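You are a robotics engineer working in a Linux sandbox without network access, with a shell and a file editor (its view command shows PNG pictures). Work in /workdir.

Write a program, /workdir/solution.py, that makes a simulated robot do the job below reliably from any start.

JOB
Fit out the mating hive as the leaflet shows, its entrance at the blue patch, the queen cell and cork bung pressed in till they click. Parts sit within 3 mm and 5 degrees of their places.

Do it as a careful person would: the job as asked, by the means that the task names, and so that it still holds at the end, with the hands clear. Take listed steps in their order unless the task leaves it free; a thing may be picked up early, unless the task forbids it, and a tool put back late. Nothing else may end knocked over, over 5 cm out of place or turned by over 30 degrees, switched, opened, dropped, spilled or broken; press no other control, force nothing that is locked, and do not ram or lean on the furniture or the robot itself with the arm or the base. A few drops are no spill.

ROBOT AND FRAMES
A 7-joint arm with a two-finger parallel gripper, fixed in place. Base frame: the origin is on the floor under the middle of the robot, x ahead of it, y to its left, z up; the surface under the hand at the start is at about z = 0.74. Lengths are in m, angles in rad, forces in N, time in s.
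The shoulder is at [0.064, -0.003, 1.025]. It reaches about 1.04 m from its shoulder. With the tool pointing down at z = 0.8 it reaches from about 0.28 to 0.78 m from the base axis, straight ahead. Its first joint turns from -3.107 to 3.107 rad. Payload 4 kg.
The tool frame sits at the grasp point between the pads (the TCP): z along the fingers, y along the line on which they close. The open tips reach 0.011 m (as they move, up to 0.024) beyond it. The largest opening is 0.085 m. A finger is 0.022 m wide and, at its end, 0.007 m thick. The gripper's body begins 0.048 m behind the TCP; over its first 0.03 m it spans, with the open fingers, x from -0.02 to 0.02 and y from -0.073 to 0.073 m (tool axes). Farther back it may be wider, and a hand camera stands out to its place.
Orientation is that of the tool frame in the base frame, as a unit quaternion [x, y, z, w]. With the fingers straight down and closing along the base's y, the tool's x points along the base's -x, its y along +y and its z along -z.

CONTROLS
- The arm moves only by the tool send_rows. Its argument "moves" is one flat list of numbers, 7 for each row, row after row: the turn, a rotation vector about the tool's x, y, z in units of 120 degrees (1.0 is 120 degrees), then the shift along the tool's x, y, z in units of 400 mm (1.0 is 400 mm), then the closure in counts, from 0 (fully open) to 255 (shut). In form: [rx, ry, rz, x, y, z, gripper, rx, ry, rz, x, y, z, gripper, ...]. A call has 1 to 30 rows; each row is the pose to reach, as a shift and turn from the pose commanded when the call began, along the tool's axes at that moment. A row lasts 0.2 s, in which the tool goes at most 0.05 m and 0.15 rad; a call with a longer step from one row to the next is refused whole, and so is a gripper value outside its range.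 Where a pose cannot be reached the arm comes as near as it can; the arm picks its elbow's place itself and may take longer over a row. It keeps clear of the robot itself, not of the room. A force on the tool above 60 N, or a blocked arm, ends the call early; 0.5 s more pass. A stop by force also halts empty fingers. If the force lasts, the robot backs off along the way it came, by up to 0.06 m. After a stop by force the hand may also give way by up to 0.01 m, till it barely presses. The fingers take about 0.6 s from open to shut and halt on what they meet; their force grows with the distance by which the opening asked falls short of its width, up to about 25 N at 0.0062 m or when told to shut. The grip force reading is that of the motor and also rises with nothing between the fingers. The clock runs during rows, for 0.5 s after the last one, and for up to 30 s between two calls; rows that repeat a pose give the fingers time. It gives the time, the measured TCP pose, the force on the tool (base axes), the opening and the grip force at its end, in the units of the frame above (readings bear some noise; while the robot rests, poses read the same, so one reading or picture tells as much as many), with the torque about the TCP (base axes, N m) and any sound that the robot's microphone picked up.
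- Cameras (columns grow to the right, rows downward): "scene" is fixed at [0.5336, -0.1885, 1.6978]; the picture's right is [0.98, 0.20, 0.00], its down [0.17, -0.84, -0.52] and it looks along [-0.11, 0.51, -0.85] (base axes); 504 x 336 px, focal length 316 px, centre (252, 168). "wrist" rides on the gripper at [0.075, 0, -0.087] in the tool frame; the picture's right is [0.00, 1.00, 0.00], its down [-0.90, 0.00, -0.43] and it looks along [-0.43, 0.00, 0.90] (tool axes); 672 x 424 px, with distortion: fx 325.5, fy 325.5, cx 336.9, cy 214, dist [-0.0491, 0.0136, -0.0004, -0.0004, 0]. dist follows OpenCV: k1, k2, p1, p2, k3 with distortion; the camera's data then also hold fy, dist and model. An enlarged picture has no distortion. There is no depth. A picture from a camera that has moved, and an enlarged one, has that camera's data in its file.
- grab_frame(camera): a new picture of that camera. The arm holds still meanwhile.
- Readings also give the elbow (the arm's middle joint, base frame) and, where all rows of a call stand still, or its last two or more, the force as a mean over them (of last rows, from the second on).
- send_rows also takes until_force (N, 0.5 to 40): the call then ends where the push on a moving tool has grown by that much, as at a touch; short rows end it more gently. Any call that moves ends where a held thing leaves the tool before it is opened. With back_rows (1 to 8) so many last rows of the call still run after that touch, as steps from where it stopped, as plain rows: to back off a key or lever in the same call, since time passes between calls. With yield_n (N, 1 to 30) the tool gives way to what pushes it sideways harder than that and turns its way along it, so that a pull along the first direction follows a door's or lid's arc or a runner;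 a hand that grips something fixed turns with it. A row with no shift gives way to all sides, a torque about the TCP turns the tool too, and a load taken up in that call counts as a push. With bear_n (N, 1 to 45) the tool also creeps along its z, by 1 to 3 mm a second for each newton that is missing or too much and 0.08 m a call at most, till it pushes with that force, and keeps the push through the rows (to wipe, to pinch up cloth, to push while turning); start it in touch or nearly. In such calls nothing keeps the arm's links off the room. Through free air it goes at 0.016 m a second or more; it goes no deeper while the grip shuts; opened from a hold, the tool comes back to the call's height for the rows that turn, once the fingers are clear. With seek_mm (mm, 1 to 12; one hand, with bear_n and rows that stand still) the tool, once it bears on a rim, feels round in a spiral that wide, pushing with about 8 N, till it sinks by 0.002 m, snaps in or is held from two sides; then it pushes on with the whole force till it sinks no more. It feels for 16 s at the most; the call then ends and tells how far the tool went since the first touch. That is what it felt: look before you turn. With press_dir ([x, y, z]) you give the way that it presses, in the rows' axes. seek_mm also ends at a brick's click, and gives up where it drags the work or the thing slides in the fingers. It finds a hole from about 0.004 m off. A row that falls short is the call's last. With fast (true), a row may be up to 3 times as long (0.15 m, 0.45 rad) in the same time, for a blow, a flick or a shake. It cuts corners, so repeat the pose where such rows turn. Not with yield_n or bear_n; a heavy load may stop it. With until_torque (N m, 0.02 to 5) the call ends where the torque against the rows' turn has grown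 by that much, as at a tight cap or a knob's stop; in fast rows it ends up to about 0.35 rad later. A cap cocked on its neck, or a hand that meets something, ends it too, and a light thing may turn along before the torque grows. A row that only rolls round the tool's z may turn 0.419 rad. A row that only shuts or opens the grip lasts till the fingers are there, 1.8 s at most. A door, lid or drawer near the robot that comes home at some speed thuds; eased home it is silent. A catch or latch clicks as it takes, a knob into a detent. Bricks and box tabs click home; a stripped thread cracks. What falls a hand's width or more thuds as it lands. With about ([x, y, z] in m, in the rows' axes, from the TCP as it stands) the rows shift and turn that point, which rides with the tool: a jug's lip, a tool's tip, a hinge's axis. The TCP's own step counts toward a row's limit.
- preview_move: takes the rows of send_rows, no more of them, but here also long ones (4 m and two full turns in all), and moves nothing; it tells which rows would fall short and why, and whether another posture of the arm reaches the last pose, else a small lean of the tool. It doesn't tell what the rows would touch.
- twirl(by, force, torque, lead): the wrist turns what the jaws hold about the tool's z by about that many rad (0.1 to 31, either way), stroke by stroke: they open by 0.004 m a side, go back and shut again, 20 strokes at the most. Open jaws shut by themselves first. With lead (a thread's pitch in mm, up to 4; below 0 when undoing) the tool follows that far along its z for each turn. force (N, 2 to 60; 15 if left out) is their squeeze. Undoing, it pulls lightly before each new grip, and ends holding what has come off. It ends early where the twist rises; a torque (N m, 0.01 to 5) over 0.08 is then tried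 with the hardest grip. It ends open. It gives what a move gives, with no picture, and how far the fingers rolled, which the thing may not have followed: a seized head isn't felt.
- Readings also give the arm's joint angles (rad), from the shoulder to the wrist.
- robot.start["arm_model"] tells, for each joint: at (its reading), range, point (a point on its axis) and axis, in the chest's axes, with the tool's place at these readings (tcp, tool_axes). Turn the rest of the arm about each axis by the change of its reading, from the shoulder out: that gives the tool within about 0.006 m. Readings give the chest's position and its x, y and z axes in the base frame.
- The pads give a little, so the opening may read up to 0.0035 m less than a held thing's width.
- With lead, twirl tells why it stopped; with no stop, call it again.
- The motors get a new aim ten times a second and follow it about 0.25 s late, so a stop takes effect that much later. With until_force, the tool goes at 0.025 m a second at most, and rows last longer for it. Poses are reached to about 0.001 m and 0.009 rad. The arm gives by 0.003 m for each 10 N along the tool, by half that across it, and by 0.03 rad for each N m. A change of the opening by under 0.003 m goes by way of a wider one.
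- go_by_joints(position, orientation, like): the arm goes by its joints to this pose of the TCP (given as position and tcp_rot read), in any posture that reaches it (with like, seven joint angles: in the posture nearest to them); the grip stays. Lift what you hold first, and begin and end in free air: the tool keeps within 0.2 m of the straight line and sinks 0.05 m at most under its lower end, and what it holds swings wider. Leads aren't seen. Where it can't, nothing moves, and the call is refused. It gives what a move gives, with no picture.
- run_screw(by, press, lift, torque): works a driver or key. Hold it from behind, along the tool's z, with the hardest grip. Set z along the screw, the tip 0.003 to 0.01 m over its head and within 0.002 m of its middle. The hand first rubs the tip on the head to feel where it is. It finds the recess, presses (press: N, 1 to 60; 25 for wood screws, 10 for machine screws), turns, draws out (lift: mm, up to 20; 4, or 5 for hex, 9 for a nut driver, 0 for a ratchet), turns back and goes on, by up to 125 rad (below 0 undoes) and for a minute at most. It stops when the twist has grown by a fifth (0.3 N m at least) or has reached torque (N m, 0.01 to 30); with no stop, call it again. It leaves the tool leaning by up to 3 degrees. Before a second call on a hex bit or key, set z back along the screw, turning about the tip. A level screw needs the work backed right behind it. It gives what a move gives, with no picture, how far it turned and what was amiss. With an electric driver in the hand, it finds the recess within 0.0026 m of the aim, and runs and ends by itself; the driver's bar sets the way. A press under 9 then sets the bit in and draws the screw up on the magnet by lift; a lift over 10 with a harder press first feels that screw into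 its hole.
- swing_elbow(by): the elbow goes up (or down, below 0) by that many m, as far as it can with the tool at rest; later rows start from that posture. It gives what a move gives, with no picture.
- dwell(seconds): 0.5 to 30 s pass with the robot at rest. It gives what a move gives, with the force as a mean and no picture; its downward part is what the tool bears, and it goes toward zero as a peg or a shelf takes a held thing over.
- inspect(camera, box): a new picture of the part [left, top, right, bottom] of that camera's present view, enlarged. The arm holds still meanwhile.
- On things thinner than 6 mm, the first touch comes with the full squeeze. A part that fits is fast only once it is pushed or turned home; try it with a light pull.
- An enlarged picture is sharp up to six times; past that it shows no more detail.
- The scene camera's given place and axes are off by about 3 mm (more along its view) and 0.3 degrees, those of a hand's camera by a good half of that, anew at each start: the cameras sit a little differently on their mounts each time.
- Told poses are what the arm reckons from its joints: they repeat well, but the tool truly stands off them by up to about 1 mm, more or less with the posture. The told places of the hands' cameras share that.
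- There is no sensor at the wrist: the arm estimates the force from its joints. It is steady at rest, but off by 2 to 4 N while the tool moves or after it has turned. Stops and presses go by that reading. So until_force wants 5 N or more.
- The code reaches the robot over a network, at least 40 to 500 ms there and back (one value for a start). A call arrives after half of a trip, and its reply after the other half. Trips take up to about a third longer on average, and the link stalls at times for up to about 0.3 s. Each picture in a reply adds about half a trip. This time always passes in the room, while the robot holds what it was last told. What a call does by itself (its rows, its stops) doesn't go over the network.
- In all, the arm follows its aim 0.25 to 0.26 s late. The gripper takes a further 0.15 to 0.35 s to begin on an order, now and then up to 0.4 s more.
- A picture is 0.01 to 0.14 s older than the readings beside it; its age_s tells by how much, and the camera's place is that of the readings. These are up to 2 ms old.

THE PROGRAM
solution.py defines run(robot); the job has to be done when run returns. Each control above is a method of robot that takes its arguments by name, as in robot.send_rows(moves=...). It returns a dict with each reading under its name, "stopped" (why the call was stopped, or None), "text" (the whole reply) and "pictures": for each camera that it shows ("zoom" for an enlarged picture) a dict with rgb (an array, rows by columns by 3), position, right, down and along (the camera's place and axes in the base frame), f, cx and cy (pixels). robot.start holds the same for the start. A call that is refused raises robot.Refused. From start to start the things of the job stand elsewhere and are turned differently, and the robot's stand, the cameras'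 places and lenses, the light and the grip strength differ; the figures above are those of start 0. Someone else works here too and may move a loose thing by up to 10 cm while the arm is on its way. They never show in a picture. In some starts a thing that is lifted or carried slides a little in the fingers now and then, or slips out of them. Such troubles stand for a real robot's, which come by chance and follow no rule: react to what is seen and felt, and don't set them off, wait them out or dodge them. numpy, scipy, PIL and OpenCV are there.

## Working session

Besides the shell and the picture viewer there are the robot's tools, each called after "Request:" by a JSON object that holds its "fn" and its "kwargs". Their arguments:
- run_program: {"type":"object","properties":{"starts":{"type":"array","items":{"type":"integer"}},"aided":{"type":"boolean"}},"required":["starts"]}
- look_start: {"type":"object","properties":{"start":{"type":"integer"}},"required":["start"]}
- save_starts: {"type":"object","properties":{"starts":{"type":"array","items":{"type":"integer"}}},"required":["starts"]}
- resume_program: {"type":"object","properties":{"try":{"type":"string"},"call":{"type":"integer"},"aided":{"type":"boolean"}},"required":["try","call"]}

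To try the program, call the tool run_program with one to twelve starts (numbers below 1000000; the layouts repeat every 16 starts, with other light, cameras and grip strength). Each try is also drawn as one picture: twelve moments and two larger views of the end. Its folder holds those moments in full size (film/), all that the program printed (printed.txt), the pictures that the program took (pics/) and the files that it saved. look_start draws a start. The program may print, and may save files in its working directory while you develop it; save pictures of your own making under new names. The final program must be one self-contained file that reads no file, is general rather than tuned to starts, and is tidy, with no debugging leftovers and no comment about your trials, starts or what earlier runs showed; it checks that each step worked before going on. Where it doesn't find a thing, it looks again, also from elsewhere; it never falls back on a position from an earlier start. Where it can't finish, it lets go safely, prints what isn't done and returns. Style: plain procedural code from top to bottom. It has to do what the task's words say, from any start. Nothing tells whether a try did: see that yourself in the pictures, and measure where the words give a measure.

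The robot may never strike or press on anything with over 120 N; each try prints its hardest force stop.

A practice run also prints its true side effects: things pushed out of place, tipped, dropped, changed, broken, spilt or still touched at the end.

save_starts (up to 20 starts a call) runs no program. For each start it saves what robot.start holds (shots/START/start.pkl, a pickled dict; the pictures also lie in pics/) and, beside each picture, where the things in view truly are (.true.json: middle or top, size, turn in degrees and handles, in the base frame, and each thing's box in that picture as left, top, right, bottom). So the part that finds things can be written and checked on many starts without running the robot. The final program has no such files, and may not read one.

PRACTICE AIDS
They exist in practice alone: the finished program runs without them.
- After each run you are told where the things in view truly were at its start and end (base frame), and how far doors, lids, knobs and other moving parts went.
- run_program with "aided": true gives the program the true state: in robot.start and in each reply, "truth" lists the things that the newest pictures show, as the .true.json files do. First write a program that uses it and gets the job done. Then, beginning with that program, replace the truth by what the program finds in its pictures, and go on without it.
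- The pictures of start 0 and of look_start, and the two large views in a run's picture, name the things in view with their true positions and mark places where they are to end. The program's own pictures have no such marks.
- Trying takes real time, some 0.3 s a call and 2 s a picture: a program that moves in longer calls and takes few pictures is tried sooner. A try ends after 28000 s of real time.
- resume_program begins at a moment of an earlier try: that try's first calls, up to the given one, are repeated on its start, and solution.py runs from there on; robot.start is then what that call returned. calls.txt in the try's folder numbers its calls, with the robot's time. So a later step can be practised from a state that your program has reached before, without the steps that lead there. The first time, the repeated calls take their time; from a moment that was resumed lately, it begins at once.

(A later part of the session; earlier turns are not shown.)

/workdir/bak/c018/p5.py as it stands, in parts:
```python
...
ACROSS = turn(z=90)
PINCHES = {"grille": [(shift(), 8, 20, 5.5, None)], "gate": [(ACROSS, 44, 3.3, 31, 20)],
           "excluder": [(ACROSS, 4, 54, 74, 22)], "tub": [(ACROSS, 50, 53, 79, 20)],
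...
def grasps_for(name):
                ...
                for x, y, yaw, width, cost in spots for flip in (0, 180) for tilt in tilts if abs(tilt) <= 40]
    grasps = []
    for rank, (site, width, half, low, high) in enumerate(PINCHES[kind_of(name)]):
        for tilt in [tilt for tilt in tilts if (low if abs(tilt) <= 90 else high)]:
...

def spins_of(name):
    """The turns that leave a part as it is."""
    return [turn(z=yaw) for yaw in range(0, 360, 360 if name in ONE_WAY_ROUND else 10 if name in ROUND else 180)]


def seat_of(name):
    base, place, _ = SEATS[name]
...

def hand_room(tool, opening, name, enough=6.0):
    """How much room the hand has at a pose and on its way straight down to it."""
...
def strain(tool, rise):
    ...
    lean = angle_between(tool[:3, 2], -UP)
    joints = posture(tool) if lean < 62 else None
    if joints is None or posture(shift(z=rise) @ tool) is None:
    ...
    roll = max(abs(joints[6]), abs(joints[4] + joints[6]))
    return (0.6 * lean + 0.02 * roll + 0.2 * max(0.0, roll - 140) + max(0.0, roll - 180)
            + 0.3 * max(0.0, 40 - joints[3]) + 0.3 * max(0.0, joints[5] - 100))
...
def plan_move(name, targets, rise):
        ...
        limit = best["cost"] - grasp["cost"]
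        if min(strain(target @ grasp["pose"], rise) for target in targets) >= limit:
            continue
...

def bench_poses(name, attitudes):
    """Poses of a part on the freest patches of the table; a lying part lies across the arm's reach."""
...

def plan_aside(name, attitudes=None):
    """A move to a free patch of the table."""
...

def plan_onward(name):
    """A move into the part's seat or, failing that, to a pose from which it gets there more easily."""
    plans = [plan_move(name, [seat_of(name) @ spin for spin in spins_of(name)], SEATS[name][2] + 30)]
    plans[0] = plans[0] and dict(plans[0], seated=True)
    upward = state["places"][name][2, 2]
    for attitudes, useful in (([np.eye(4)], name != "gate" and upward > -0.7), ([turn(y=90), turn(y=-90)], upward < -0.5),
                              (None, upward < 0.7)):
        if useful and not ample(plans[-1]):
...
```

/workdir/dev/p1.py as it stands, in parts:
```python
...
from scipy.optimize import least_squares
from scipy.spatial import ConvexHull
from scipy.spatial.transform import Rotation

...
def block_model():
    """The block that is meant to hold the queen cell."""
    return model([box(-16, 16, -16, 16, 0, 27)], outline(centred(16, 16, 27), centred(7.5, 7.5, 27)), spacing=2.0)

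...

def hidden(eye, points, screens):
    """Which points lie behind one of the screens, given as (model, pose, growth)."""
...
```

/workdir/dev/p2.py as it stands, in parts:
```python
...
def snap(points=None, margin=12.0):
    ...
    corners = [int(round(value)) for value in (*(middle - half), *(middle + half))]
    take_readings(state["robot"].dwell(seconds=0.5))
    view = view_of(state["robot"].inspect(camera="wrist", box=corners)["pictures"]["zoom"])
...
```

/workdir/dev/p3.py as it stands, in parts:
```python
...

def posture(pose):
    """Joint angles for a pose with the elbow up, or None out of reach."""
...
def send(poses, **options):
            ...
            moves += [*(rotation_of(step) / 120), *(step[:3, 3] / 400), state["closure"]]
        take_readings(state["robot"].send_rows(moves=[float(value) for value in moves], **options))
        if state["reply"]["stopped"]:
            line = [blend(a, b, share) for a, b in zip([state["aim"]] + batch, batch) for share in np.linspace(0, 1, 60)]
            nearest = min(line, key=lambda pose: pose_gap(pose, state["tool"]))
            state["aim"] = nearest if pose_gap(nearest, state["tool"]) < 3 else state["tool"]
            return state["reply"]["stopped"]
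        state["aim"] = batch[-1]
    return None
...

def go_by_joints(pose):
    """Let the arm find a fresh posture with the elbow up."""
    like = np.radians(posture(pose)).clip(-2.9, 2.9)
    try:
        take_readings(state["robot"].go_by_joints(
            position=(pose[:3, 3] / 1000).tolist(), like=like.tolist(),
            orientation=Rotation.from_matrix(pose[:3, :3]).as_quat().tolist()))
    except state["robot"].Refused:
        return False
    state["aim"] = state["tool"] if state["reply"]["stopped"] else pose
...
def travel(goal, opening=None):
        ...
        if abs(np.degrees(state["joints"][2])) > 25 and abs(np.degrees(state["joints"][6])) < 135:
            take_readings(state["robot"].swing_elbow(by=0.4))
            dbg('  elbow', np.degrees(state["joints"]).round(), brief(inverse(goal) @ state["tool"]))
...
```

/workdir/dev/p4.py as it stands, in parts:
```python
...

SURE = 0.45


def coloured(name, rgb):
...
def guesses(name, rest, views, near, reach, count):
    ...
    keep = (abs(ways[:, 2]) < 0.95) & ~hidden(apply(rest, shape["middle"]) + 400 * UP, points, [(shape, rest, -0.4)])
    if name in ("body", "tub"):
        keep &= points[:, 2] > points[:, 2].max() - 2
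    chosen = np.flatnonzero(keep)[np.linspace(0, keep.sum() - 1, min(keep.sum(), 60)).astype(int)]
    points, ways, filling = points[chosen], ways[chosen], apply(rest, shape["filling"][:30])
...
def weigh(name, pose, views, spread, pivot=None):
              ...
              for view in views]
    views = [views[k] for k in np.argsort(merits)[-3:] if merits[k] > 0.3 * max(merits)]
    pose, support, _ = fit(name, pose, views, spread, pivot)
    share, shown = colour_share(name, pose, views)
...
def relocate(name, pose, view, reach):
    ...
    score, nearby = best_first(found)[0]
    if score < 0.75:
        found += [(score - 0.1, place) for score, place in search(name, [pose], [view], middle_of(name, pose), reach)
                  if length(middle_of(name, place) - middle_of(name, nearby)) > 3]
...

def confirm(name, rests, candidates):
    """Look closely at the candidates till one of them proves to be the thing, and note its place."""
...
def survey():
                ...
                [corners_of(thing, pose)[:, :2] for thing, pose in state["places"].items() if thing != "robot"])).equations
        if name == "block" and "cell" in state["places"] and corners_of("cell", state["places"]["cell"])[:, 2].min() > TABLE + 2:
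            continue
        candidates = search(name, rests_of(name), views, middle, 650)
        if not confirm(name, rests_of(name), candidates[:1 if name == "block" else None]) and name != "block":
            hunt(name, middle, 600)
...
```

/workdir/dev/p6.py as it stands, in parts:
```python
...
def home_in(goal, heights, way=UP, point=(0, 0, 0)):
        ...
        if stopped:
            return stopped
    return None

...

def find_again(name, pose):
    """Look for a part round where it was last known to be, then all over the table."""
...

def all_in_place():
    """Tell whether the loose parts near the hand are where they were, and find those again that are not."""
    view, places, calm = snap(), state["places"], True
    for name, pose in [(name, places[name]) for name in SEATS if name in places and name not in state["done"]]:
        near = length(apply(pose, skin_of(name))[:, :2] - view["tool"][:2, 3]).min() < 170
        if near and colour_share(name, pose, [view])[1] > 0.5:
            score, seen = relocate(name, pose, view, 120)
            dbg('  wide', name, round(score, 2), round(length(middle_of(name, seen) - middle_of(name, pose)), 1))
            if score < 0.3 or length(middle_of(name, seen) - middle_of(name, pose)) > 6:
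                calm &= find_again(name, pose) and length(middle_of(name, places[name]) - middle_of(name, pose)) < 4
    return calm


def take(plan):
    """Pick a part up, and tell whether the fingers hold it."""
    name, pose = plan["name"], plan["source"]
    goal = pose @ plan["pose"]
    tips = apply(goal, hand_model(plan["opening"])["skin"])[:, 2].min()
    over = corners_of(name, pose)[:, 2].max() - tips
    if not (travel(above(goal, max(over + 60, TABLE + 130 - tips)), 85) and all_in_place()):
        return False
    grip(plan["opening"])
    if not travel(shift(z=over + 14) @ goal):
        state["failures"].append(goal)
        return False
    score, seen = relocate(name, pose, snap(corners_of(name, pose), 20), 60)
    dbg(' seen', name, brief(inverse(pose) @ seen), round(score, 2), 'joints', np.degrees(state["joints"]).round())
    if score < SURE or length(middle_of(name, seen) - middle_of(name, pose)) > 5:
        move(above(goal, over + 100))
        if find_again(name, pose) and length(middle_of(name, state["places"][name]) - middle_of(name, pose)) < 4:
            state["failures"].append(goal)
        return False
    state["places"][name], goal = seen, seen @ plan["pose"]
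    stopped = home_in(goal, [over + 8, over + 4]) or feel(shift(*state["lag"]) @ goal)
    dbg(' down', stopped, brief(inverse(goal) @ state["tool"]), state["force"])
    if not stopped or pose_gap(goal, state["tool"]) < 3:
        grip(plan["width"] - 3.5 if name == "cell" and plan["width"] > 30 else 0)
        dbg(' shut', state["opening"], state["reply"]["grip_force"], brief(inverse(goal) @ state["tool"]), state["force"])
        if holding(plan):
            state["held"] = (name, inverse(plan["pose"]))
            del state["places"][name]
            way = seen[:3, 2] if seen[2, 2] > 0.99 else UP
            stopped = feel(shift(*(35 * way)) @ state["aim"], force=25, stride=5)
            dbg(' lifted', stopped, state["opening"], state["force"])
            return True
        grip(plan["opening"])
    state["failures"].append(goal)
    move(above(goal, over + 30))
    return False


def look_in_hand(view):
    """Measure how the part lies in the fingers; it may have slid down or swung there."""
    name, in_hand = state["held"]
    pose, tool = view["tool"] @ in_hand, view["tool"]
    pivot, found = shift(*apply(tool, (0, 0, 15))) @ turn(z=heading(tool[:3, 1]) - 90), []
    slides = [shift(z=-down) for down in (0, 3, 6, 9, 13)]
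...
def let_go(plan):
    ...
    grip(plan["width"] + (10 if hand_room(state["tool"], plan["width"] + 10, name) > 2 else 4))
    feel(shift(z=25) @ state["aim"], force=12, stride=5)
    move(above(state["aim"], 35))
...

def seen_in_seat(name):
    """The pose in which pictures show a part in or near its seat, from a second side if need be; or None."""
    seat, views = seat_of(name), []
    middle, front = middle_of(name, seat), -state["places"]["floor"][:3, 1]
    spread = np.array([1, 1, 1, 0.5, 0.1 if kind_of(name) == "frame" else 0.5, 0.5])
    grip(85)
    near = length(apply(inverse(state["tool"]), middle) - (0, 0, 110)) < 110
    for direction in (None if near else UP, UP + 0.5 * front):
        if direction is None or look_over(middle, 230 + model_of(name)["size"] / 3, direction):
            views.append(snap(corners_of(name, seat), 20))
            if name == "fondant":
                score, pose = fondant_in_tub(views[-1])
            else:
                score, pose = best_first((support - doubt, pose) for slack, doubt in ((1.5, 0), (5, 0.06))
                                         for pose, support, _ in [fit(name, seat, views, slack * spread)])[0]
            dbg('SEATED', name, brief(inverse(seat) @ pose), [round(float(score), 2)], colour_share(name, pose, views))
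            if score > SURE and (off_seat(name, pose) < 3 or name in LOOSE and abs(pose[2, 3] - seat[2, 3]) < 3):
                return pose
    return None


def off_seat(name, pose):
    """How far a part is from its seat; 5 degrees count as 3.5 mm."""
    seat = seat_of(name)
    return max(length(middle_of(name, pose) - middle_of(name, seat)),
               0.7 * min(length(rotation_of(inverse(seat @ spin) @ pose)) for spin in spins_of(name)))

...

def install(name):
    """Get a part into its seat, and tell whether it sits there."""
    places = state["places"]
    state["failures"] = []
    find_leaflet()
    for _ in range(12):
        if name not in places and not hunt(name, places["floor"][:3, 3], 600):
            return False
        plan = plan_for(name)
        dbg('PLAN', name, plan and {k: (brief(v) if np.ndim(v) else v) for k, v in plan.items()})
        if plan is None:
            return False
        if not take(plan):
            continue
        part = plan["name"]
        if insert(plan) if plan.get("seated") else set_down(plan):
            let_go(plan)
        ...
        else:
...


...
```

View /workdir/tmp/a.png

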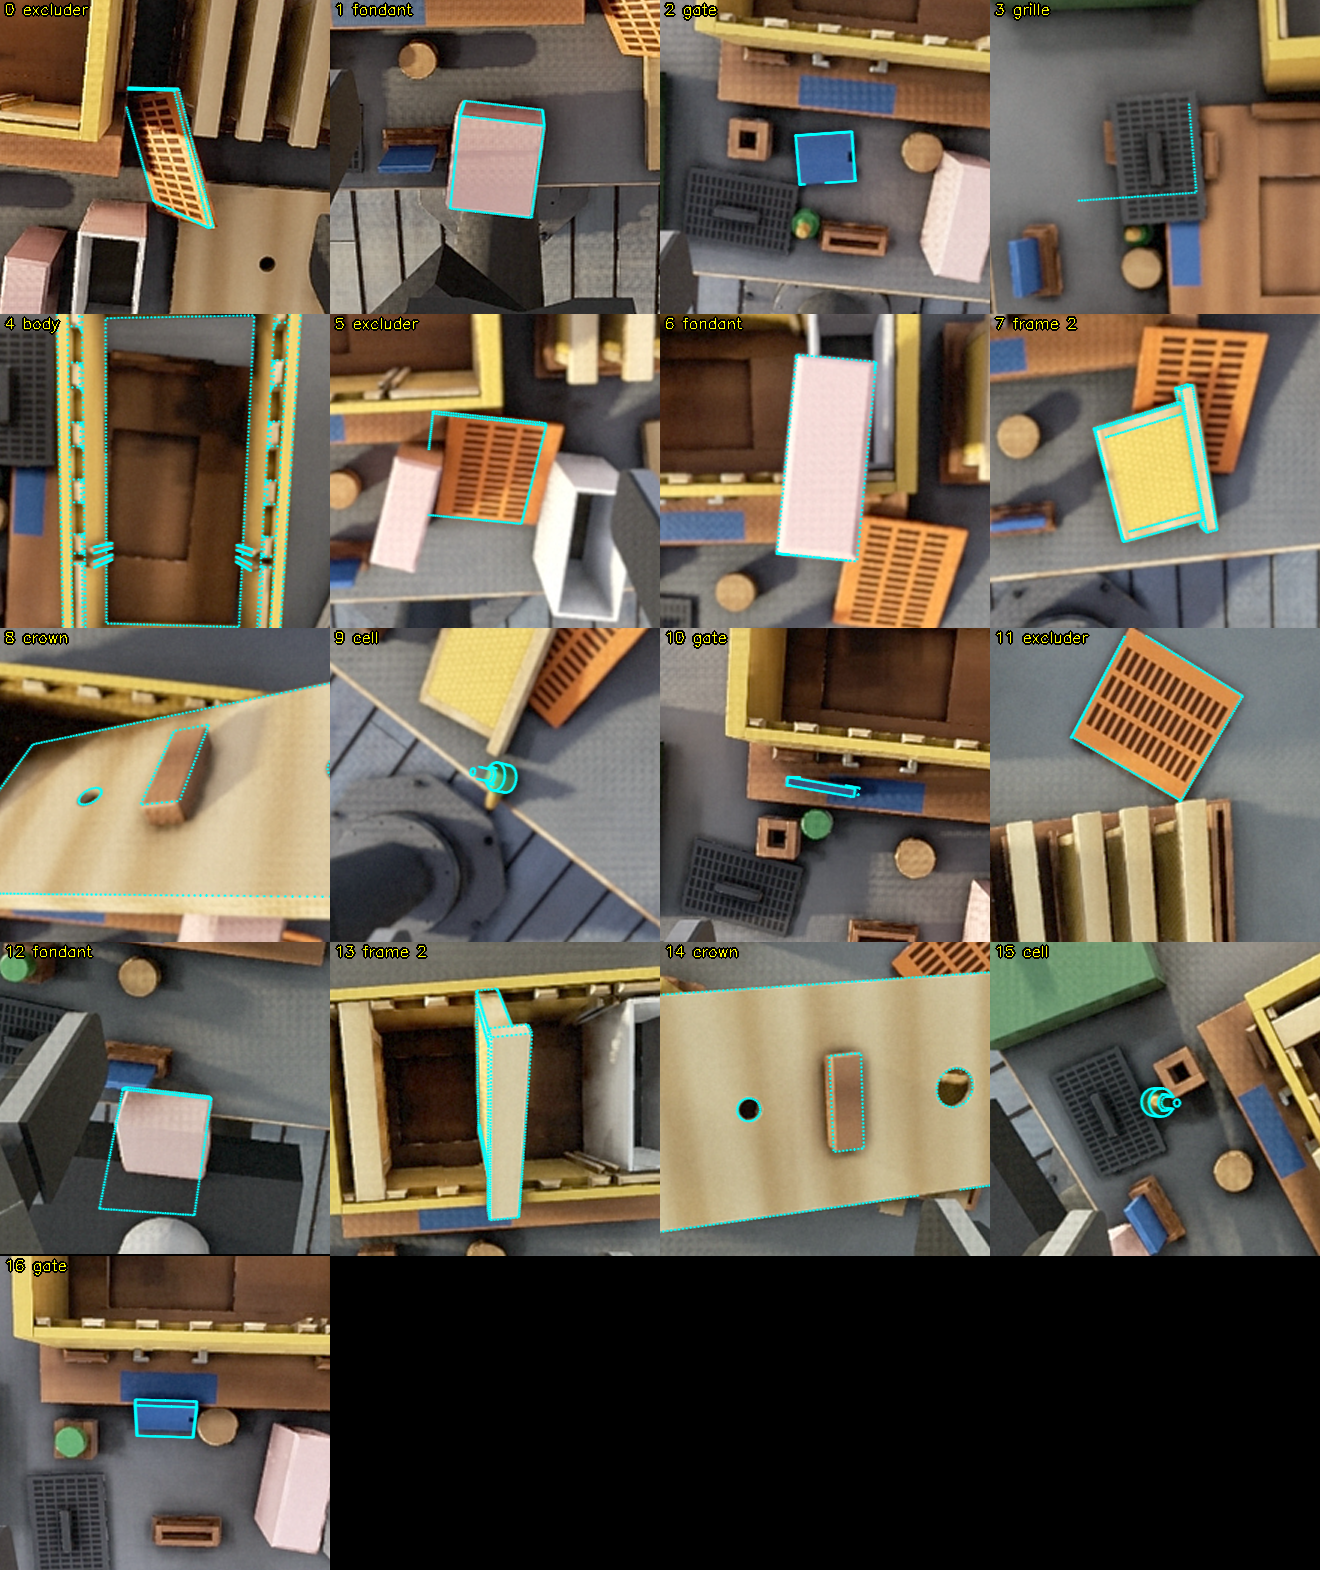

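View /workdir/tmp/b.png

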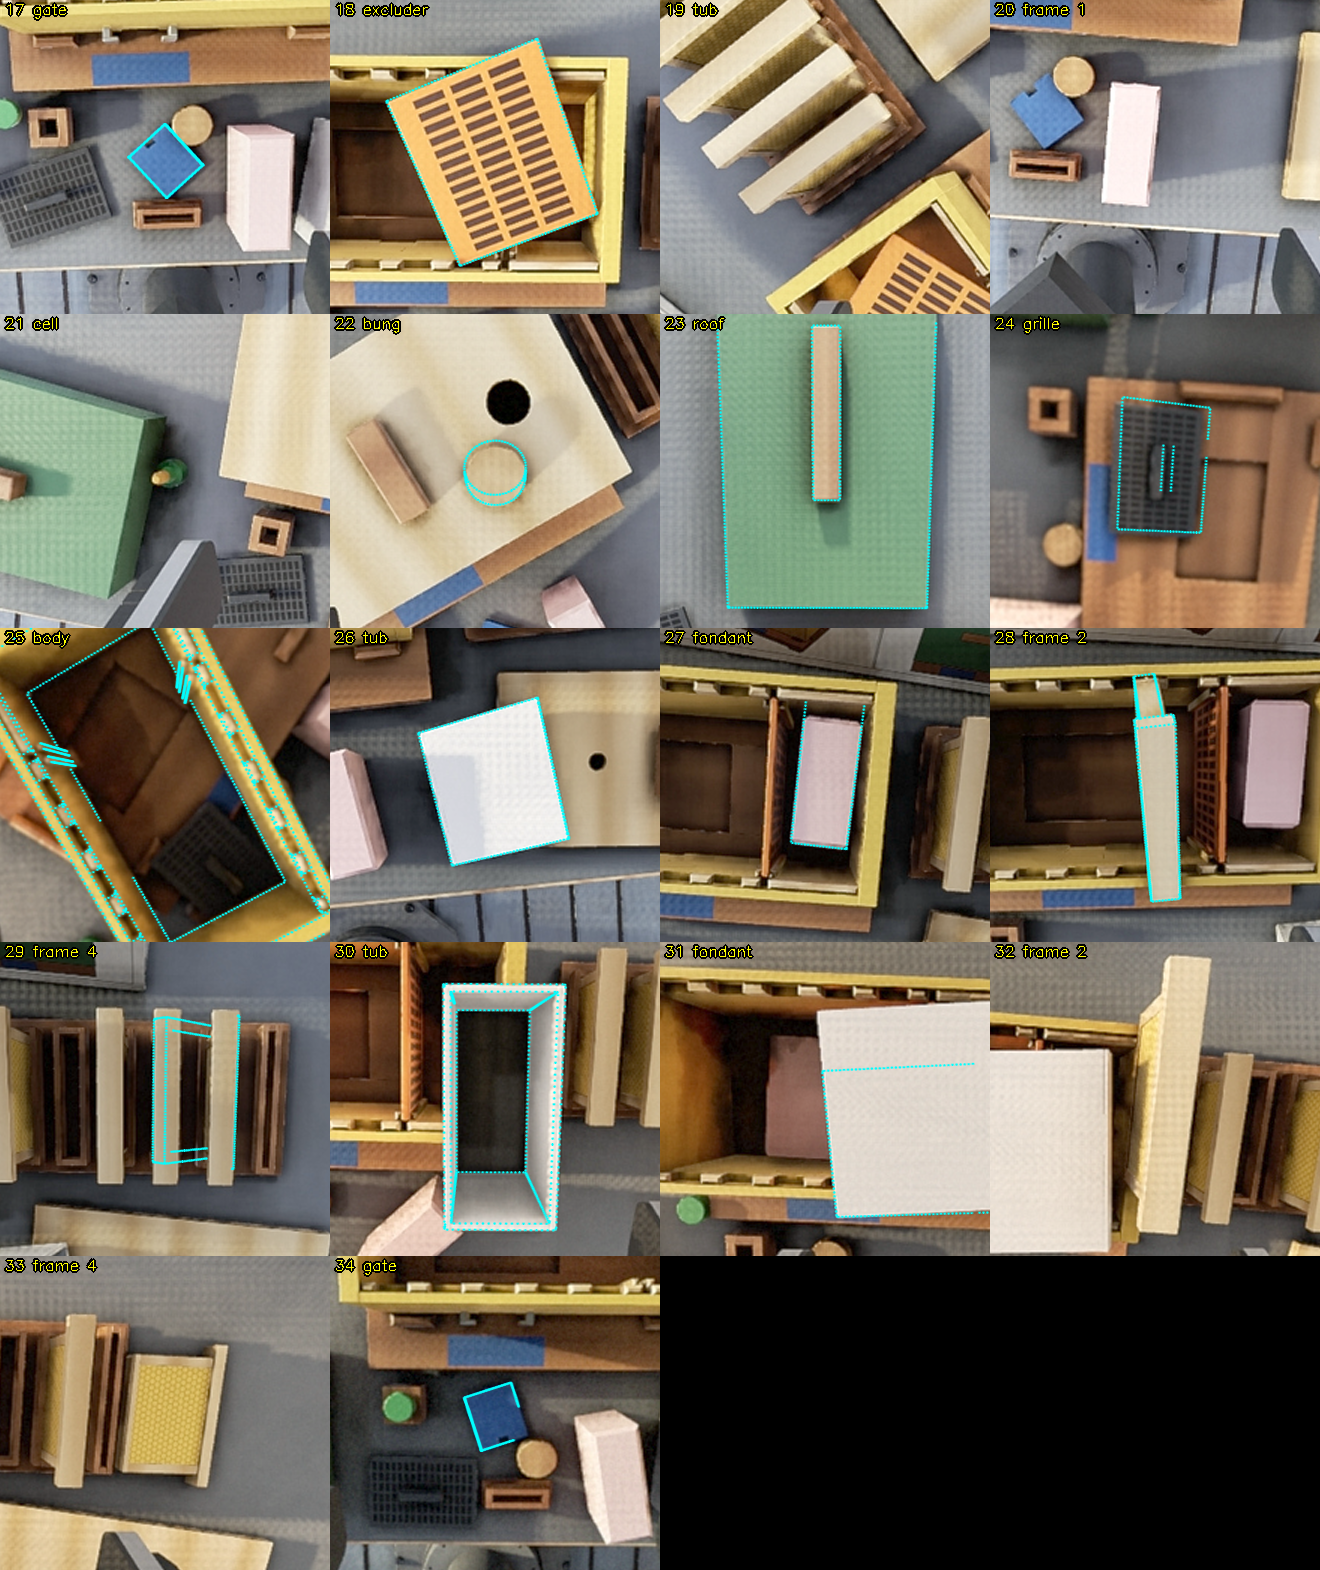

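```bash
cd /workdir && mkdir -p bak/c023 && cp dev/p[0-9].py bak/c023/ && cat > tmp/e.py <<'EOF'
exec(open('/workdir/tmp/ed.py').read())
# ---- p1
sub('p1','from scipy.spatial import ConvexHull\n','from scipy.spatial import ConvexHull, KDTree\n')
sub('p1','return model([box(-16, 16, -16, 16, 0, 27)], outline','return model([box(-16, 16, -16, 16, 0, 25.5)], outline')
sub('p1','''def hidden(eye, points, screens):''','''def depth_in_things(points, skip=()):
    """How deep each point lies in the table or in a known thing of a kind not skipped; below 0 outside them all."""
    return np.max([TABLE - points[:, 2]] + [depth_in(piece, apply(inverse(pose), points))
                                            for name, pose in state["places"].items() if kind_of(name) not in skip
                                            for piece in model_of(name)["solids"]], 0)


def hidden(eye, points, screens):''')
# ---- p2/p3
sub('p2','take_readings(state["robot"].dwell(seconds=0.5))','order("dwell", seconds=0.5)')
sub('p3','''def posture(pose):''','''def order(control, **arguments):
    """Use one of the robot's controls.  Gives why it was refused or stopped early, or None."""
    try:
        take_readings(getattr(state["robot"], control)(**arguments))
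    except state["robot"].Refused:
        return "refused"
    return state["reply"]["stopped"]


def posture(pose):''')
sub('p3','''        take_readings(state["robot"].send_rows(moves=[float(value) for value in moves], **options))
        if state["reply"]["stopped"]:
''','''        stopped = order("send_rows", moves=[float(value) for value in moves], **options)
        if stopped:
''')
sub('p3','''            return state["reply"]["stopped"]
        state["aim"] = batch[-1]''','''            return stopped
        state["aim"] = batch[-1]''')
func('p3','go_by_joints','''
def go_by_joints(pose):
    """Let the arm find a fresh posture with the elbow up."""
    stopped = order("go_by_joints", position=(pose[:3, 3] / 1000).tolist(),
                    orientation=Rotation.from_matrix(pose[:3, :3]).as_quat().tolist(),
                    like=np.radians(posture(pose)).clip(-2.9, 2.9).tolist())
    state["aim"] = state["tool"] if stopped else pose
    return not stopped
''')
sub('p3','take_readings(state["robot"].swing_elbow(by=0.4))','order("swing_elbow", by=0.4)')
# ---- p4
sub('p4','SURE = 0.45\n','SURE = 0.45\nCROSS = np.array([(0, 0), (1, 0), (0, 1), (-1, 0), (0, -1)])\n')
sub('p4','''    if name in ("body", "tub"):
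        keep &= points[:, 2] > points[:, 2].max() - 2
''','''    if name in ("body", "tub") and rest[2, 2] > 0.7:
        keep &= shape["dots"][0][:, 2] > shape["high"][2] - 2
''')
sub('p4','''    views = [views[k] for k in np.argsort(merits)[-3:] if merits[k] > 0.3 * max(merits)]
''','''    views = [views[k] for rank, k in enumerate(np.argsort(merits)[::-1]) if merits[k] > (0.3 if rank < 3 else 0.7) * max(merits)]
''')
sub('p4','    if score < 0.75:\n','    if score < 0.75 and name not in RACK:\n')
sub('p4','''def confirm(name, rests, candidates):''','''def side_by_side(points, steps):
    """Pictures from places beside the hand.  It keeps its attitude, so that they agree well with each other."""
    centre, skin, views = state["aim"], moving_skin(), []
    for x, y in steps:
        pose = shift(*apply(turn(z=heading(centre[:3, 1])), (x, y, 0))) @ centre
        way = [blend(state["aim"], pose, share) for share in (0.3, 0.6, 1)]
        if not views or all(posture(step) is not None and free_air(apply(step, skin), 12) for step in way):
            move(pose, rest=1)
            views.append(snap(points, 20))
    return views


def confirm(name, rests, candidates):''')
sub('p4','''        if name == "block" and "cell" in state["places"] and corners_of("cell", state["places"]["cell"])[:, 2].min() > TABLE + 2:
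            continue
''','''        if name == "block" and "cell" in state["places"] and corners_of("cell", state["places"]["cell"])[:, 2].min() > TABLE + 2:
            state["places"][name] = shift(*apply(state["places"]["cell"], -3 * UP)) @ turn(z=heading(state["places"]["floor"][:3, 0]))
            continue
''')
s=open('/workdir/dev/p4.py').read().rstrip('\n')+'''


# ---------------------------------------------------------------- finding a part that has fallen or been moved

def edge_cloud(name, views):
    """Points in space on edges of a thing's colour that belong to no known thing, from views side by side."""
    first, eye, heights = views[0], views[0]["camera"][:3, 3], np.arange(TABLE - 20, TABLE + 250, 2.0)
    images = [np.log(cv2.GaussianBlur(view["rgb"], (0, 0), 0.8) + 25) for view in views]
    slopes = np.stack([cv2.Scharr(images[0], -1, *axes, scale=30) for axes in ((1, 0), (0, 1))])
    tinted = cv2.dilate(cv2.erode(coloured(name, first["rgb"]).astype(np.uint8), np.ones((2, 2))), np.ones((7, 7)))
    pixels = np.argwhere(cv2.Canny(*slopes.astype(np.int16), 14, 36, L2gradient=True) & tinted)[:, ::-1]
    pixels = pixels[::len(pixels) // 15000 + 1]
    if len(pixels) < 8 or len(views) < 3:
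        return np.zeros((0, 3))
    slopes, each = slopes[:, pixels[:, 1], pixels[:, 0]].T, np.arange(len(pixels))
    across = unit(slopes[length(slopes).argmax(0), each])
    patch = np.stack([a * across + b * across[:, ::-1] * (1, -1) for b in (-3, 0, 3) for a in (-4, -1.3, 1.3, 4)], 1)

    def rises(image, spots):
        return np.diff(sample(image, spots[:, None] + patch).reshape(-1, 3, 4, 3), axis=2).reshape(-1, 27)

    rays = np.c_[(pixels - first["centre"]) / first["focal"], np.ones(len(pixels))] @ first["camera"][:3, :3].T
    layers = eye + rays * ((heights[heights < eye[2] - 90, None] - eye[2]) / np.minimum(rays[:, 2], -0.05))[..., None]
    wanted = rises(images[0], pixels)
    costs = np.array([np.mean([(length(rises(image, project(view, layer)[0]) - wanted) / (length(wanted) + 1e-6)).clip(0, 1)
                               for view, image in zip(views[1:], images[1:])], 0) for layer in layers])
    best = costs.argmin(0)
    rival = np.where(abs(np.arange(len(layers))[:, None] - best) > 12, costs, np.inf).min(0)
    points = layers[best, each][costs[best, each] < np.minimum(0.8 * rival, 0.55)]
    points = points[depth_in_things(points) < -3]
    return points[~hidden(eye, points, [(shape, pose, 3.0) for shape, pose, _ in first["screens"]] + screens_for(name))]


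def may_rest(name, pose, slack):
    """Whether a part could lie at a pose: it touches something there, and sinks into nothing but holders."""
    sunk = depth_in_things(apply(pose, model_of(name)["filling"]), ("rack", "stand", "block", "crown"))
    return (np.percentile(sunk, 90) < slack and depth_in_things(apply(pose, skin_of(name))).max() > -2 * slack
            and (pose[2, 2] > 0 or kind_of(name) in LADDERS))


def distinct(name, found, count):
    """The best few of the scored poses that differ from each other."""
    chosen = []
    for score, pose in best_first(found):
        gaps = [length(corners_of(name, pose)[:, None] - corners_of(name, other)).min(1).max() for _, other in chosen]
        if len(chosen) < count and score > 0 and min(gaps, default=99) > 4 + model_of(name)["size"] / 25:
            chosen.append((score, pose))
    return chosen


def cloud_guesses(name, views, near, reach):
    """Poses in any attitude that lay a thing's edges on its edge cloud within reach of a point, the likeliest first."""
    shape, dice, cloud = model_of(name), np.random.default_rng(0), edge_cloud(name, views)
    cloud, step = cloud[length(cloud[:, :2] - near[:2]) < reach + shape["size"] / 2], 1 + shape["size"] / 100
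    cloud = cloud[np.unique((cloud / step).round(), axis=0, return_index=True)[1]]
    cloud = dice.permutation(cloud[KDTree(cloud).query(cloud, 5)[0][:, -1] < 4 * step])[:350].astype(np.float32)
    if len(cloud) < 6:
        return []
    thickness = (shape["high"] - shape["low"]).min()
    targets = np.r_[np.insert(shape["dots"][0], 3, 0, 1), np.insert(shape["filling"], 3, thickness / 2, 1)]
    origin, count = (shape["middle"] - 0.8 * shape["size"]).astype(np.float32), int(1.6 * shape["size"] / step)
    grid = origin + step * np.indices((count,) * 3).reshape(3, -1).T
    nearest = targets[KDTree(targets).query(np.insert(grid, 3, 0, 1), eps=0.2)[1]].astype(np.float32)
    turns = Rotation.random(1200, dice).as_matrix().astype(np.float32)
    close = length(dice.choice(cloud, 1200)[:, None] - cloud) < 0.6 * shape["size"]
    centres = (close @ cloud / close.sum(1)[:, None])[:, None].astype(np.float32)
    anchors = (shape["middle"] + dice.choice(shape["dots"][0], 1200))[:, None].astype(np.float32) / 2
    for blur in np.geomspace(shape["size"] / 5, 1.3 * step, 36).tolist():
        local = (cloud - centres) @ turns + anchors
        cells = ((local - origin) / step + 0.5).astype(np.int32).clip(0, count - 1)
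        mates = nearest[(cells[..., 0] * count + cells[..., 1]) * count + cells[..., 2]]
        weights = np.exp(-(((mates[..., :3] - local) ** 2).sum(2) + mates[..., 3] ** 2) / (2 * blur ** 2))[:, None] + 1e-9
        total = weights.sum(2, keepdims=True)
        centres, anchors = weights @ cloud / total, weights @ mates[..., :3] / total
        left, _, right = np.linalg.svd((cloud - centres).transpose(0, 2, 1) * weights @ (mates[..., :3] - anchors))
        left[:, :, 2] *= np.linalg.det(left @ right)[:, None]
        turns = left @ right
    found = []
    for k in np.argsort(-total.ravel())[:150]:
        pose = shift(*centres[k, 0]) @ turn(*rotation_of(turns[k])) @ shift(*-anchors[k, 0])
        shown = ~hidden(views[0]["camera"][:3, 3], cloud, [(shape, pose, -1.5 * step)])
        found.append((weights[k, 0] @ shown * colour_share(name, pose, views[:1])[0] * may_rest(name, pose, 3 * step), pose))
    return distinct(name, found, 8)


def look_alikes(name, pose):
    """The poses about the same middle in which a part fills much the same space."""
    shape = model_of(name)
    sizes, middle = shape["high"] - shape["low"], shift(*shape["middle"])
    turns = [turn(*vector) for vector in Rotation.create_group("I" if name in ROUND else "O").as_rotvec(degrees=True)]
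    if name in ROUND:
        turns = {tuple(np.rint(10 * one[:3, 2])): one for one in turns}.values()
    return [pose @ middle @ one @ inverse(middle) for one in turns
            if name in ROUND or np.allclose(abs(one[:3, :3]) @ sizes, sizes, rtol=0.25)]


def sightings(name, views, near, reach, likely):
    """The poses in any attitude in which views side by side show a part, with their scores, the likeliest first."""
    swing = np.degrees((10 if name in ROUND else 6) / model_of(name)["size"])
    rests = [resting(name, attitudes[0], TABLE) for attitudes in LADDERS.get(kind_of(name), []) if name not in ROUND]
    wide_apart = views[:1] + views[1:][-4:]

    def fitted(poses):
        found = [weigh(name, pose, wide_apart, (2, 2, 3, swing, swing, swing)) for pose in poses]
        return [(score * (1.0 if may_rest(name, pose, 3) else 0.6), pose) for score, pose in found]

    level = search(name, rests_of(name) + rests, wide_apart, near, reach)[:4]
    level += [weigh(name, pose, wide_apart, (1, 1, 0.5, 0.5, 0.5, 1)) for pose in likely]
    found = [(score + 0.04, pose) for score, pose in level if may_rest(name, pose, 3)]
    found += fitted(pose for _, pose in level + cloud_guesses(name, views[:5], near, reach))
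    return distinct(name, found + fitted(look_alikes(name, best_first(found)[0][1])), 3)


def look_closely(name, pose):
    """Measure a part from near and from many sides.  Note its place if it proves to be there."""
    middle, size = middle_of(name, pose), model_of(name)["size"]
    if not look_over(middle, 240 + size / 3):
        return False
    views = side_by_side(corners_of(name, pose), [*(25 * CROSS), *(min(40 + size / 2, 110) * CROSS[1:])])
    found = sightings(name, views, middle, 25, [pose])
    dbg('  closely', name, len(views), [(round(s, 2), brief(p)) for s, p in found])
    if found and found[0][0] > SURE:
        state["places"][name] = found[0][1]
    return name in state["places"]


def find_again(name, likely):
    """Look for a part round the first of the likely poses, then farther and farther off."""
    state["places"].pop(name, None)
    dbg('FIND AGAIN', name, brief(likely[0]))
    near, tried = np.r_[middle_of(name, likely[0])[:2], TABLE + 30], []
    offsets = [np.zeros(3), *circle(130, 0, count=4), *circle(330, 0, count=8), *circle(600, 0, count=12)]
    for spot in [near] + [near + offset for offset in offsets[1:] if on_table(near + offset) > -80]:
        if look_over(spot, 380):
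            found = sightings(name, side_by_side(None, 30 * CROSS), spot, 220, likely)
            dbg('  sighted', name, spot.round(), [(round(s, 2), brief(p)) for s, p in found])
            for score, pose in found[:2]:
                if score > 0.5 * SURE and sum(length(middle_of(name, pose) - other) < 15 for other in tried) < 2:
                    tried.append(middle_of(name, pose))
                    if look_closely(name, pose):
                        return True
    return False


'''
s=s.replace('''    offsets = [np.zeros(3), *circle(130''','''    offsets = [*circle(130''').replace('in offsets[1:] if','in offsets if')
open('/workdir/dev/p4.py','w').write(s)
# ---- p5
s=open('/workdir/dev/p5.py').read()
a=s.index('PINCHES = ');b=s.index('AMPLE = ')
s=s[:a]+'''ENDS = turn(x=90), turn(x=-90)
PINCHES = {"grille": [(shift(), 8, 20, 5.5, None)],
           "gate": [(ACROSS, 44, 3.3, 31, 20), *((shift(z=26) @ end, 52, 22, -2.1, None) for end in ENDS)],
           "excluder": [(shift(y=y) @ ACROSS, 4, 54 - abs(y), 74, None) for y in (0, -28, 28)],
           "tub": [(ACROSS, 50, 53, 79, 20)],
           "fondant": [(ACROSS, 36, 45, 66, None), *((shift(z=40) @ end, 80, 18, 14, None) for end in ENDS)],
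           "frame": [(ACROSS, 18, 61, 68, None), *((shift(y=y) @ ACROSS, 18, 61 - abs(y), 73, None) for y in (0, -35, 35)),
                     *((shift(z=75) @ end, 10, 9, 51.5, None) for end in ENDS)],
           "crown": [(shift(10) @ ACROSS, 20, 20, 13.5, None)], "roof": [(shift(), 20, 20, 43.5, None)],
           "bung": [(shift(), 34, 17, 7.5, 18.5)],
           "cell": [(shift(), 24, 12, 25.3, 36.7), (shift(), 24, 16, 25.3, 36.7), (shift(), 14, 14, None, 23),
                    *((shift(z=19) @ end, 38, 12, -9, None) for end in ENDS)]}
# The attitudes in which a part that may topple is set down to be gripped anew; from each it can reach the one before.
UPRIGHT, SIDES, INVERTED = (turn(),), (turn(y=90), turn(y=-90)), (DOWN,)
LADDERS = {"gate": [ENDS], "excluder": [], "tub": [UPRIGHT, ENDS, SIDES, INVERTED], "fondant": [UPRIGHT, ENDS, SIDES],
           "frame": [UPRIGHT, SIDES], "cell": [UPRIGHT, SIDES, INVERTED], "bung": [UPRIGHT, SIDES, INVERTED]}
'''+s[b:]
open('/workdir/dev/p5.py','w').write(s)
sub('p5','''    grasps = []
    for rank''','''    grasps = [pinch(shift(8 * np.sign(tilt), y, 73 + 11 * abs(sin(tilt))), tilt, 3, 40)
              for y in (-51.5, 51.5) for tilt in tilts if name == "tub" and abs(tilt) <= 40]
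    for rank''')
func('p5','spins_of','''
def spins_of(name):
    """The turns that leave a part as it is."""
    spins = [turn(z=yaw) for yaw in range(0, 360, 360 if name in ONE_WAY_ROUND else 10 if name in ROUND else 180)]
    return spins + [spin @ shift(z=model_of(name)["high"][2]) @ DOWN for spin in spins if name in ("excluder", "fondant")]
''')
func('p5','hand_room','''
def upright(tool):
    """The tool's frame, turned about the line on which the fingers close till its z points most nearly up."""
    return tool @ turn(y=np.degrees(np.arctan2(tool[2, 0], tool[2, 2])))


def way_out(name, tool):
    """The direction in which the open fingers come off a part: upward if they can, else straight back."""
    way = upright(tool)[:3, 2]
    return -tool[:3, 2] if way[2] < 0.7 or name == "tub" and tool[2, 2] > -0.8 else way


def hand_room(tool, opening, name, enough=6.0):
    """How much room the hand has at a pose and on its way to it."""
    skin, way = apply(tool, hand_model(opening)["skin"]), way_out(name, tool)
    if skin[:, 2].min() < TABLE - 1 or skin[hand_model(opening)["skin"][:, 2] < -10, 2].min() < TABLE + 6:
        return -9.0
    return clearance(np.concatenate([skin, skin + 12 * way, skin[::3] + 35 * way, skin[1::3] + 35 * way + 30 * UP]), (name,), enough)
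''')
sub('p5','if lean < 62 else None','if lean < 100 else None')
sub('p5','return (0.6 * lean + 0.02','return (0.6 * lean + 2 * max(0.0, lean - 60) + 0.02')
func('p5','bench_poses','''
def bench_poses(name, attitudes, count):
    """Poses of a part on so many of the freest patches of the table; a lying part lies across the arm's reach."""
    spots = [from_polar((bearing, radius, TABLE + 8, 0, 0, 0))[:3, 3]
             for bearing in np.arange(-150, 150, 2.5) for radius in range(360, 661, 25)]
    radius = model_of(name)["size"] / 2
    rooms = [(min(clearance([spot], enough=radius + 90), 1.5 * on_table(spot)), spot) for spot in spots if on_table(spot) > 30]
    chosen = []
    for _, spot in best_first((room - 0.05 * abs(length(spot - SHOULDER) - 580), spot) for room, spot in rooms):
        if len(chosen) < count and all(length(spot - other) > 100 for other in chosen):
            chosen.append(spot)
    poses = [shift(*spot[:2]) @ turn(z=yaw) @ resting(name, attitude, TABLE)
             for spot in chosen for yaw in range(0, 360, 20) for attitude in attitudes]
    return [pose for pose in poses if clearance(apply(pose, skin_of(name)), (name,)) > 8
            and -0.5 < pose[:2, 2] @ unit((pose[:3, 3] - SHOULDER)[:2]) < 0.2]
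''')
func('p5','plan_aside','''
def first_ample(plans):
    """The first of the plans that leaves the fingers ample room, else the first at all."""
    tight = None
    for plan in plans:
        if ample(plan):
            return plan
        tight = tight or plan
    return tight


def plan_aside(name):
    """A move to a free patch of the table, into the best attitude that the part can reach."""
    return first_ample(plan_move(name, bench_poses(name, attitudes, 6 if kind_of(name) == "frame" else 2), 45)
                       for attitudes in LADDERS.get(kind_of(name), [UPRIGHT]))
''')
func('p5','plan_onward','''
def plan_onward(name):
    """A move into the part's seat or, failing that, to a pose from which it gets there more easily."""
    plan = plan_move(name, [seat_of(name) @ spin for spin in spins_of(name)], SEATS[name][2] + 30)
    plan = plan and dict(plan, seated=True)
    return plan if ample(plan) else first_ample([plan, plan_aside(name)])
''')
sub('p5','for target in targets) >= limit','for target in targets), default=limit) >= limit')
sub('p5','if min(strain(target @ grasp','if min((strain(target @ grasp')
# ---- p6
func('p6','find_again','')
func('p6','all_in_place','''
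def all_in_place():
    """Tell whether the loose parts near the hand are where they were, and find those again that are not."""
    view, places, calm = snap(), state["places"], True
    for name, pose in [item for item in places.items() if item[0] in SEATS and item[0] not in (*RACK, "gate", *state["done"])]:
        near = length(apply(pose, skin_of(name))[:, :2] - view["tool"][:2, 3]).min() < 170
        if near and colour_share(name, pose, [view])[1] > 0.5:
            score, seen = relocate(name, pose, view, 120)
            dbg('  wide', name, round(score, 2), round(length(middle_of(name, seen) - middle_of(name, pose)), 1))
            if score < 0.3 or length(middle_of(name, seen) - middle_of(name, pose)) > 6:
                calm &= find_again(name, [pose]) and length(middle_of(name, places[name]) - middle_of(name, pose)) < 4
    return calm
''')
func('p6','take','''
def take(plan):
    """Pick a part up, and tell whether the fingers hold it."""
    name, pose = plan["name"], plan["source"]
    goal = pose @ plan["pose"]
    skin, way = apply(goal, hand_model(plan["opening"])["skin"]), way_out(name, goal)
    over = min((corners_of(name, pose) @ way).max() - (skin @ way).min(), 45)
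    hover = shift(*((over + 14) * way)) @ goal
    if not (travel(above(hover, max(46, TABLE + 116 - over - skin[:, 2].min())), 85 if way[2] > 0.7 else plan["opening"])):
        state["failures"].append(goal)
        return False
    if not all_in_place():
        return False
    grip(plan["opening"])
    if not travel(hover):
        state["failures"].append(goal)
        return False
    score, seen = relocate(name, pose, snap(corners_of(name, pose), 20), 60)
    dbg(' seen', name, brief(inverse(pose) @ seen), round(score, 2), 'joints', np.degrees(state["joints"]).round())
    if score < SURE or length(middle_of(name, seen) - middle_of(name, pose)) > 5:
        move(above(hover, 85))
        if find_again(name, [pose]) and length(middle_of(name, state["places"][name]) - middle_of(name, pose)) < 4:
            state["failures"].append(goal)
        return False
    state["places"][name], goal = seen, seen @ plan["pose"]
    stopped = home_in(goal, [over + 8, over + 4], way) or feel(shift(*state["lag"]) @ goal)
    dbg(' down', stopped, brief(inverse(goal) @ state["tool"]), state["force"])
    if not stopped or pose_gap(goal, state["tool"]) < 3:
        grip(plan["width"] - 3.5 if name == "cell" and plan["width"] > 30 else 0)
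        dbg(' shut', state["opening"], state["reply"]["grip_force"], brief(inverse(goal) @ state["tool"]), state["force"])
        if holding(plan):
            state["held"] = (name, inverse(plan["pose"]))
            del state["places"][name]
            stopped = feel(shift(*(35 * (seen[:3, 2] if seen[2, 2] > 0.99 else UP))) @ state["aim"], force=25, stride=5)
            dbg(' lifted', stopped, state["opening"], state["force"])
            return True
        grip(plan["opening"])
    state["failures"].append(goal)
    move(shift(*((over + 30) * way)) @ goal)
    return False
''')
sub('p6','''shift(*apply(tool, (0, 0, 15))) @ turn(z=heading(tool[:3, 1]) - 90), []''','''upright(tool @ shift(z=15)), []''')
sub('p6','''    feel(shift(z=25) @ state["aim"], force=12, stride=5)''','''    feel(shift(*(28 * way_out(name, state["aim"]))) @ state["aim"], force=12, stride=5)''')
func('p6','seen_in_seat','''
def seen_in_seat(name):
    """The pose in which pictures show a part in or near its seat, from a second side if need be; or None."""
    seat, base = seat_of(name), "floor" if name in ("crown", "roof") else SEATS[name][0]
    middle, front = middle_of(name, seat), -state["places"]["floor"][:3, 1]
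    spread = np.array([1, 1, 1, 0.5, 0.1 if kind_of(name) == "frame" else 0.5, 0.5])
    grip(85)
    near = name != "gate" and length(apply(inverse(state["tool"]), middle) - (0, 0, 110)) < 110
    for direction in (None if near else UP + 0.4 * front * (name == "gate"), UP + 0.6 * front):
        if direction is None or look_over(middle, 230 + model_of(name)["size"] / 3, direction):
            toward_feeder = np.sign(state["aim"][:3, 1] @ state["places"]["floor"][:3, 0])
            views = side_by_side(corners_of(name, seat), [(0, 0), (60 * toward_feeder, 0)][:1 if name in LOOSE else 2])
            pose, support, _ = fit(base, state["places"][base], views, (1.5, 1.5, 1, 0.05, 0.05, 0.3))
            dbg('  steady', base, brief(inverse(state["places"][base]) @ pose), round(support, 2), len(views))
            for view in views if support > SURE else ():
                view["camera"] = state["places"][base] @ inverse(pose) @ view["camera"]
            if name == "fondant":
                score, pose = fondant_in_tub(views[0])
            else:
                score, pose = best_first((support - doubt, pose) for slack, doubt in ((1.2, 0), (5, 0.1))
                                         for pose, support, _ in [fit(name, seat, views, slack * spread)])[0]
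            dbg('SEATED', name, brief(inverse(seat) @ pose), [round(float(score), 2)], colour_share(name, pose, views))
            if score > 0.8 * SURE and (off_seat(name, pose) < 3 or name in LOOSE and abs(pose[2, 3] - seat[2, 3]) < 3):
                return pose
    return None
''')
func('p6','install','''
def install(name):
    """Get a part into its seat, and tell whether it sits there."""
    places = state["places"]
    state["failures"] = []
    find_leaflet()
    for _ in range(14):
        if name not in places and not hunt(name, places["floor"][:3, 3], 600):
            return False
        if off_seat(name, places[name]) < (10 if name in LOOSE else 3.5):
            pose = places[name]
            if settle(name):
                return True
            places[name] = pose
        plan = plan_for(name)
        dbg('PLAN', name, plan and {k: (brief(v) if np.ndim(v) else v) for k, v in plan.items()})
        if plan is None:
            return False
        if not take(plan):
            continue
        part, state["clicked"] = plan["name"], False
        arrived = insert(plan) if plan.get("seated") else set_down(plan)
        if not arrived and holding(plan) and not set_down(dict(plan, target=plan["source"])) and holding(plan):
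            feel(shift(z=-200) @ state["aim"])
        pose = state["tool"] @ state["held"][1]
        if holding(plan):
            let_go(plan)
        else:
            dbg('LOST', part, brief(pose), 'hive', brief(inverse(places["floor"]) @ pose), 'from', brief(inverse(plan["source"]) @ pose))
            state["held"] = None
            move(above(state["aim"], 60))
        if arrived and plan.get("seated") and settle(name):
            return True
        state["set aside"] += [part] if arrived and part != name else []
        find_again(part, [pose, plan["source"], plan["target"]])
    return False
''')
sub('p6','"lag": np.zeros(3), "done": []','"lag": np.zeros(3), "clicked": False, "done": []')
EOF
python3 tmp/e.py && cat tmp/plan.py && head -40 tmp/plan_before.txt
```

```text
exec(open('/workdir/dev/off.py').read())
LAY=pickle.load(open('tmp/lay.pkl','rb'))
for k in map(int,sys.argv[1].split(',')):
    state.update(places=dict(LAY[k]),failures=[],done=[]);state['set aside']=[];t0=time.time();out='%2d'%k
    state["table"] = ConvexHull(np.concatenate([corners_of(name, pose)[:, :2] for name, pose in state["places"].items() if name != "robot"])).equations
    for n in SEATS:
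        for it in range(4):
            p=plan_for(n)
            if p is None: out+=' | %s NONE'%n;state['places'][n]=seat_of(n);break
            a,b=p['source']@p['pose'],p['target']@p['pose']
            if p['cost']-3*p['height']>25 or not p.get('seated'): out+=' | %s%s c%.0f h%d o%d lean %.0f/%.0f roll %.0f/%.0f'%(p['name'],'' if p.get('seated') else '*',p['cost'],p['height'],p['opening']-p['width'],angle_between(a[:3,2],-UP),angle_between(b[:3,2],-UP),polar(a)[3],polar(b)[3])
            state['set aside']+=[p['name']]*(p['name']!=n);state['places'][p['name']]=p['target'] if not p.get('seated') else seat_of(n)
            if p.get('seated'): state['done'].append(n);break
    print(out,'%.0fs'%(time.time()-t0),flush=True)
 0 6s
 1 | cell* c60 h0 o9 lean 48/42 roll -86/-86 | cell c56 h0 o14 lean 34/56 roll -82/3 12s
 2 | gate c28 h0 o14 lean 16/16 roll -11/170 | cell* c67 h0 o5 lean 48/42 roll 97/81 | cell c57 h0 o14 lean 34/56 roll 77/31 16s
 3 | bung* c14 h0 o14 lean 8/8 roll -4/0 | cell* c88 h0 o5 lean 56/34 roll 9/61 | cell c56 h0 o14 lean 42/48 roll -114/-1 15s
 4 | cell* c28 h0 o14 lean 16/16 roll -12/7 | body c51 h0 o14 lean 24/24 roll -1/10 30s
 5 | gate c28 h0 o14 lean 16/16 roll -11/170 7s
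 6 11s
 7 | body c34 h0 o14 lean 8/8 roll -11/92 21s
 8 | gate c30 h0 o14 lean 16/16 roll 1/178 | cell* c57 h0 o14 lean 40/50 roll -7/91 | cell c56 h0 o14 lean 42/48 roll 87/-3 35s
 9 24s
10 | fondant* c1 h0 o14 lean 0/0 roll -34/1 | gate c30 h0 o14 lean 16/16 roll 1/178 44s
11 28s
12 38s
13 23s
14 | fondant* c0 h0 o14 lean 0/0 roll 6/-4 | gate c29 h0 o14 lean 16/16 roll -9/171 18s
15 | cell* c41 h0 o9 lean 0/0 roll 64/4 | cell c56 h0 o14 lean 42/48 roll 90/-2 12s
```

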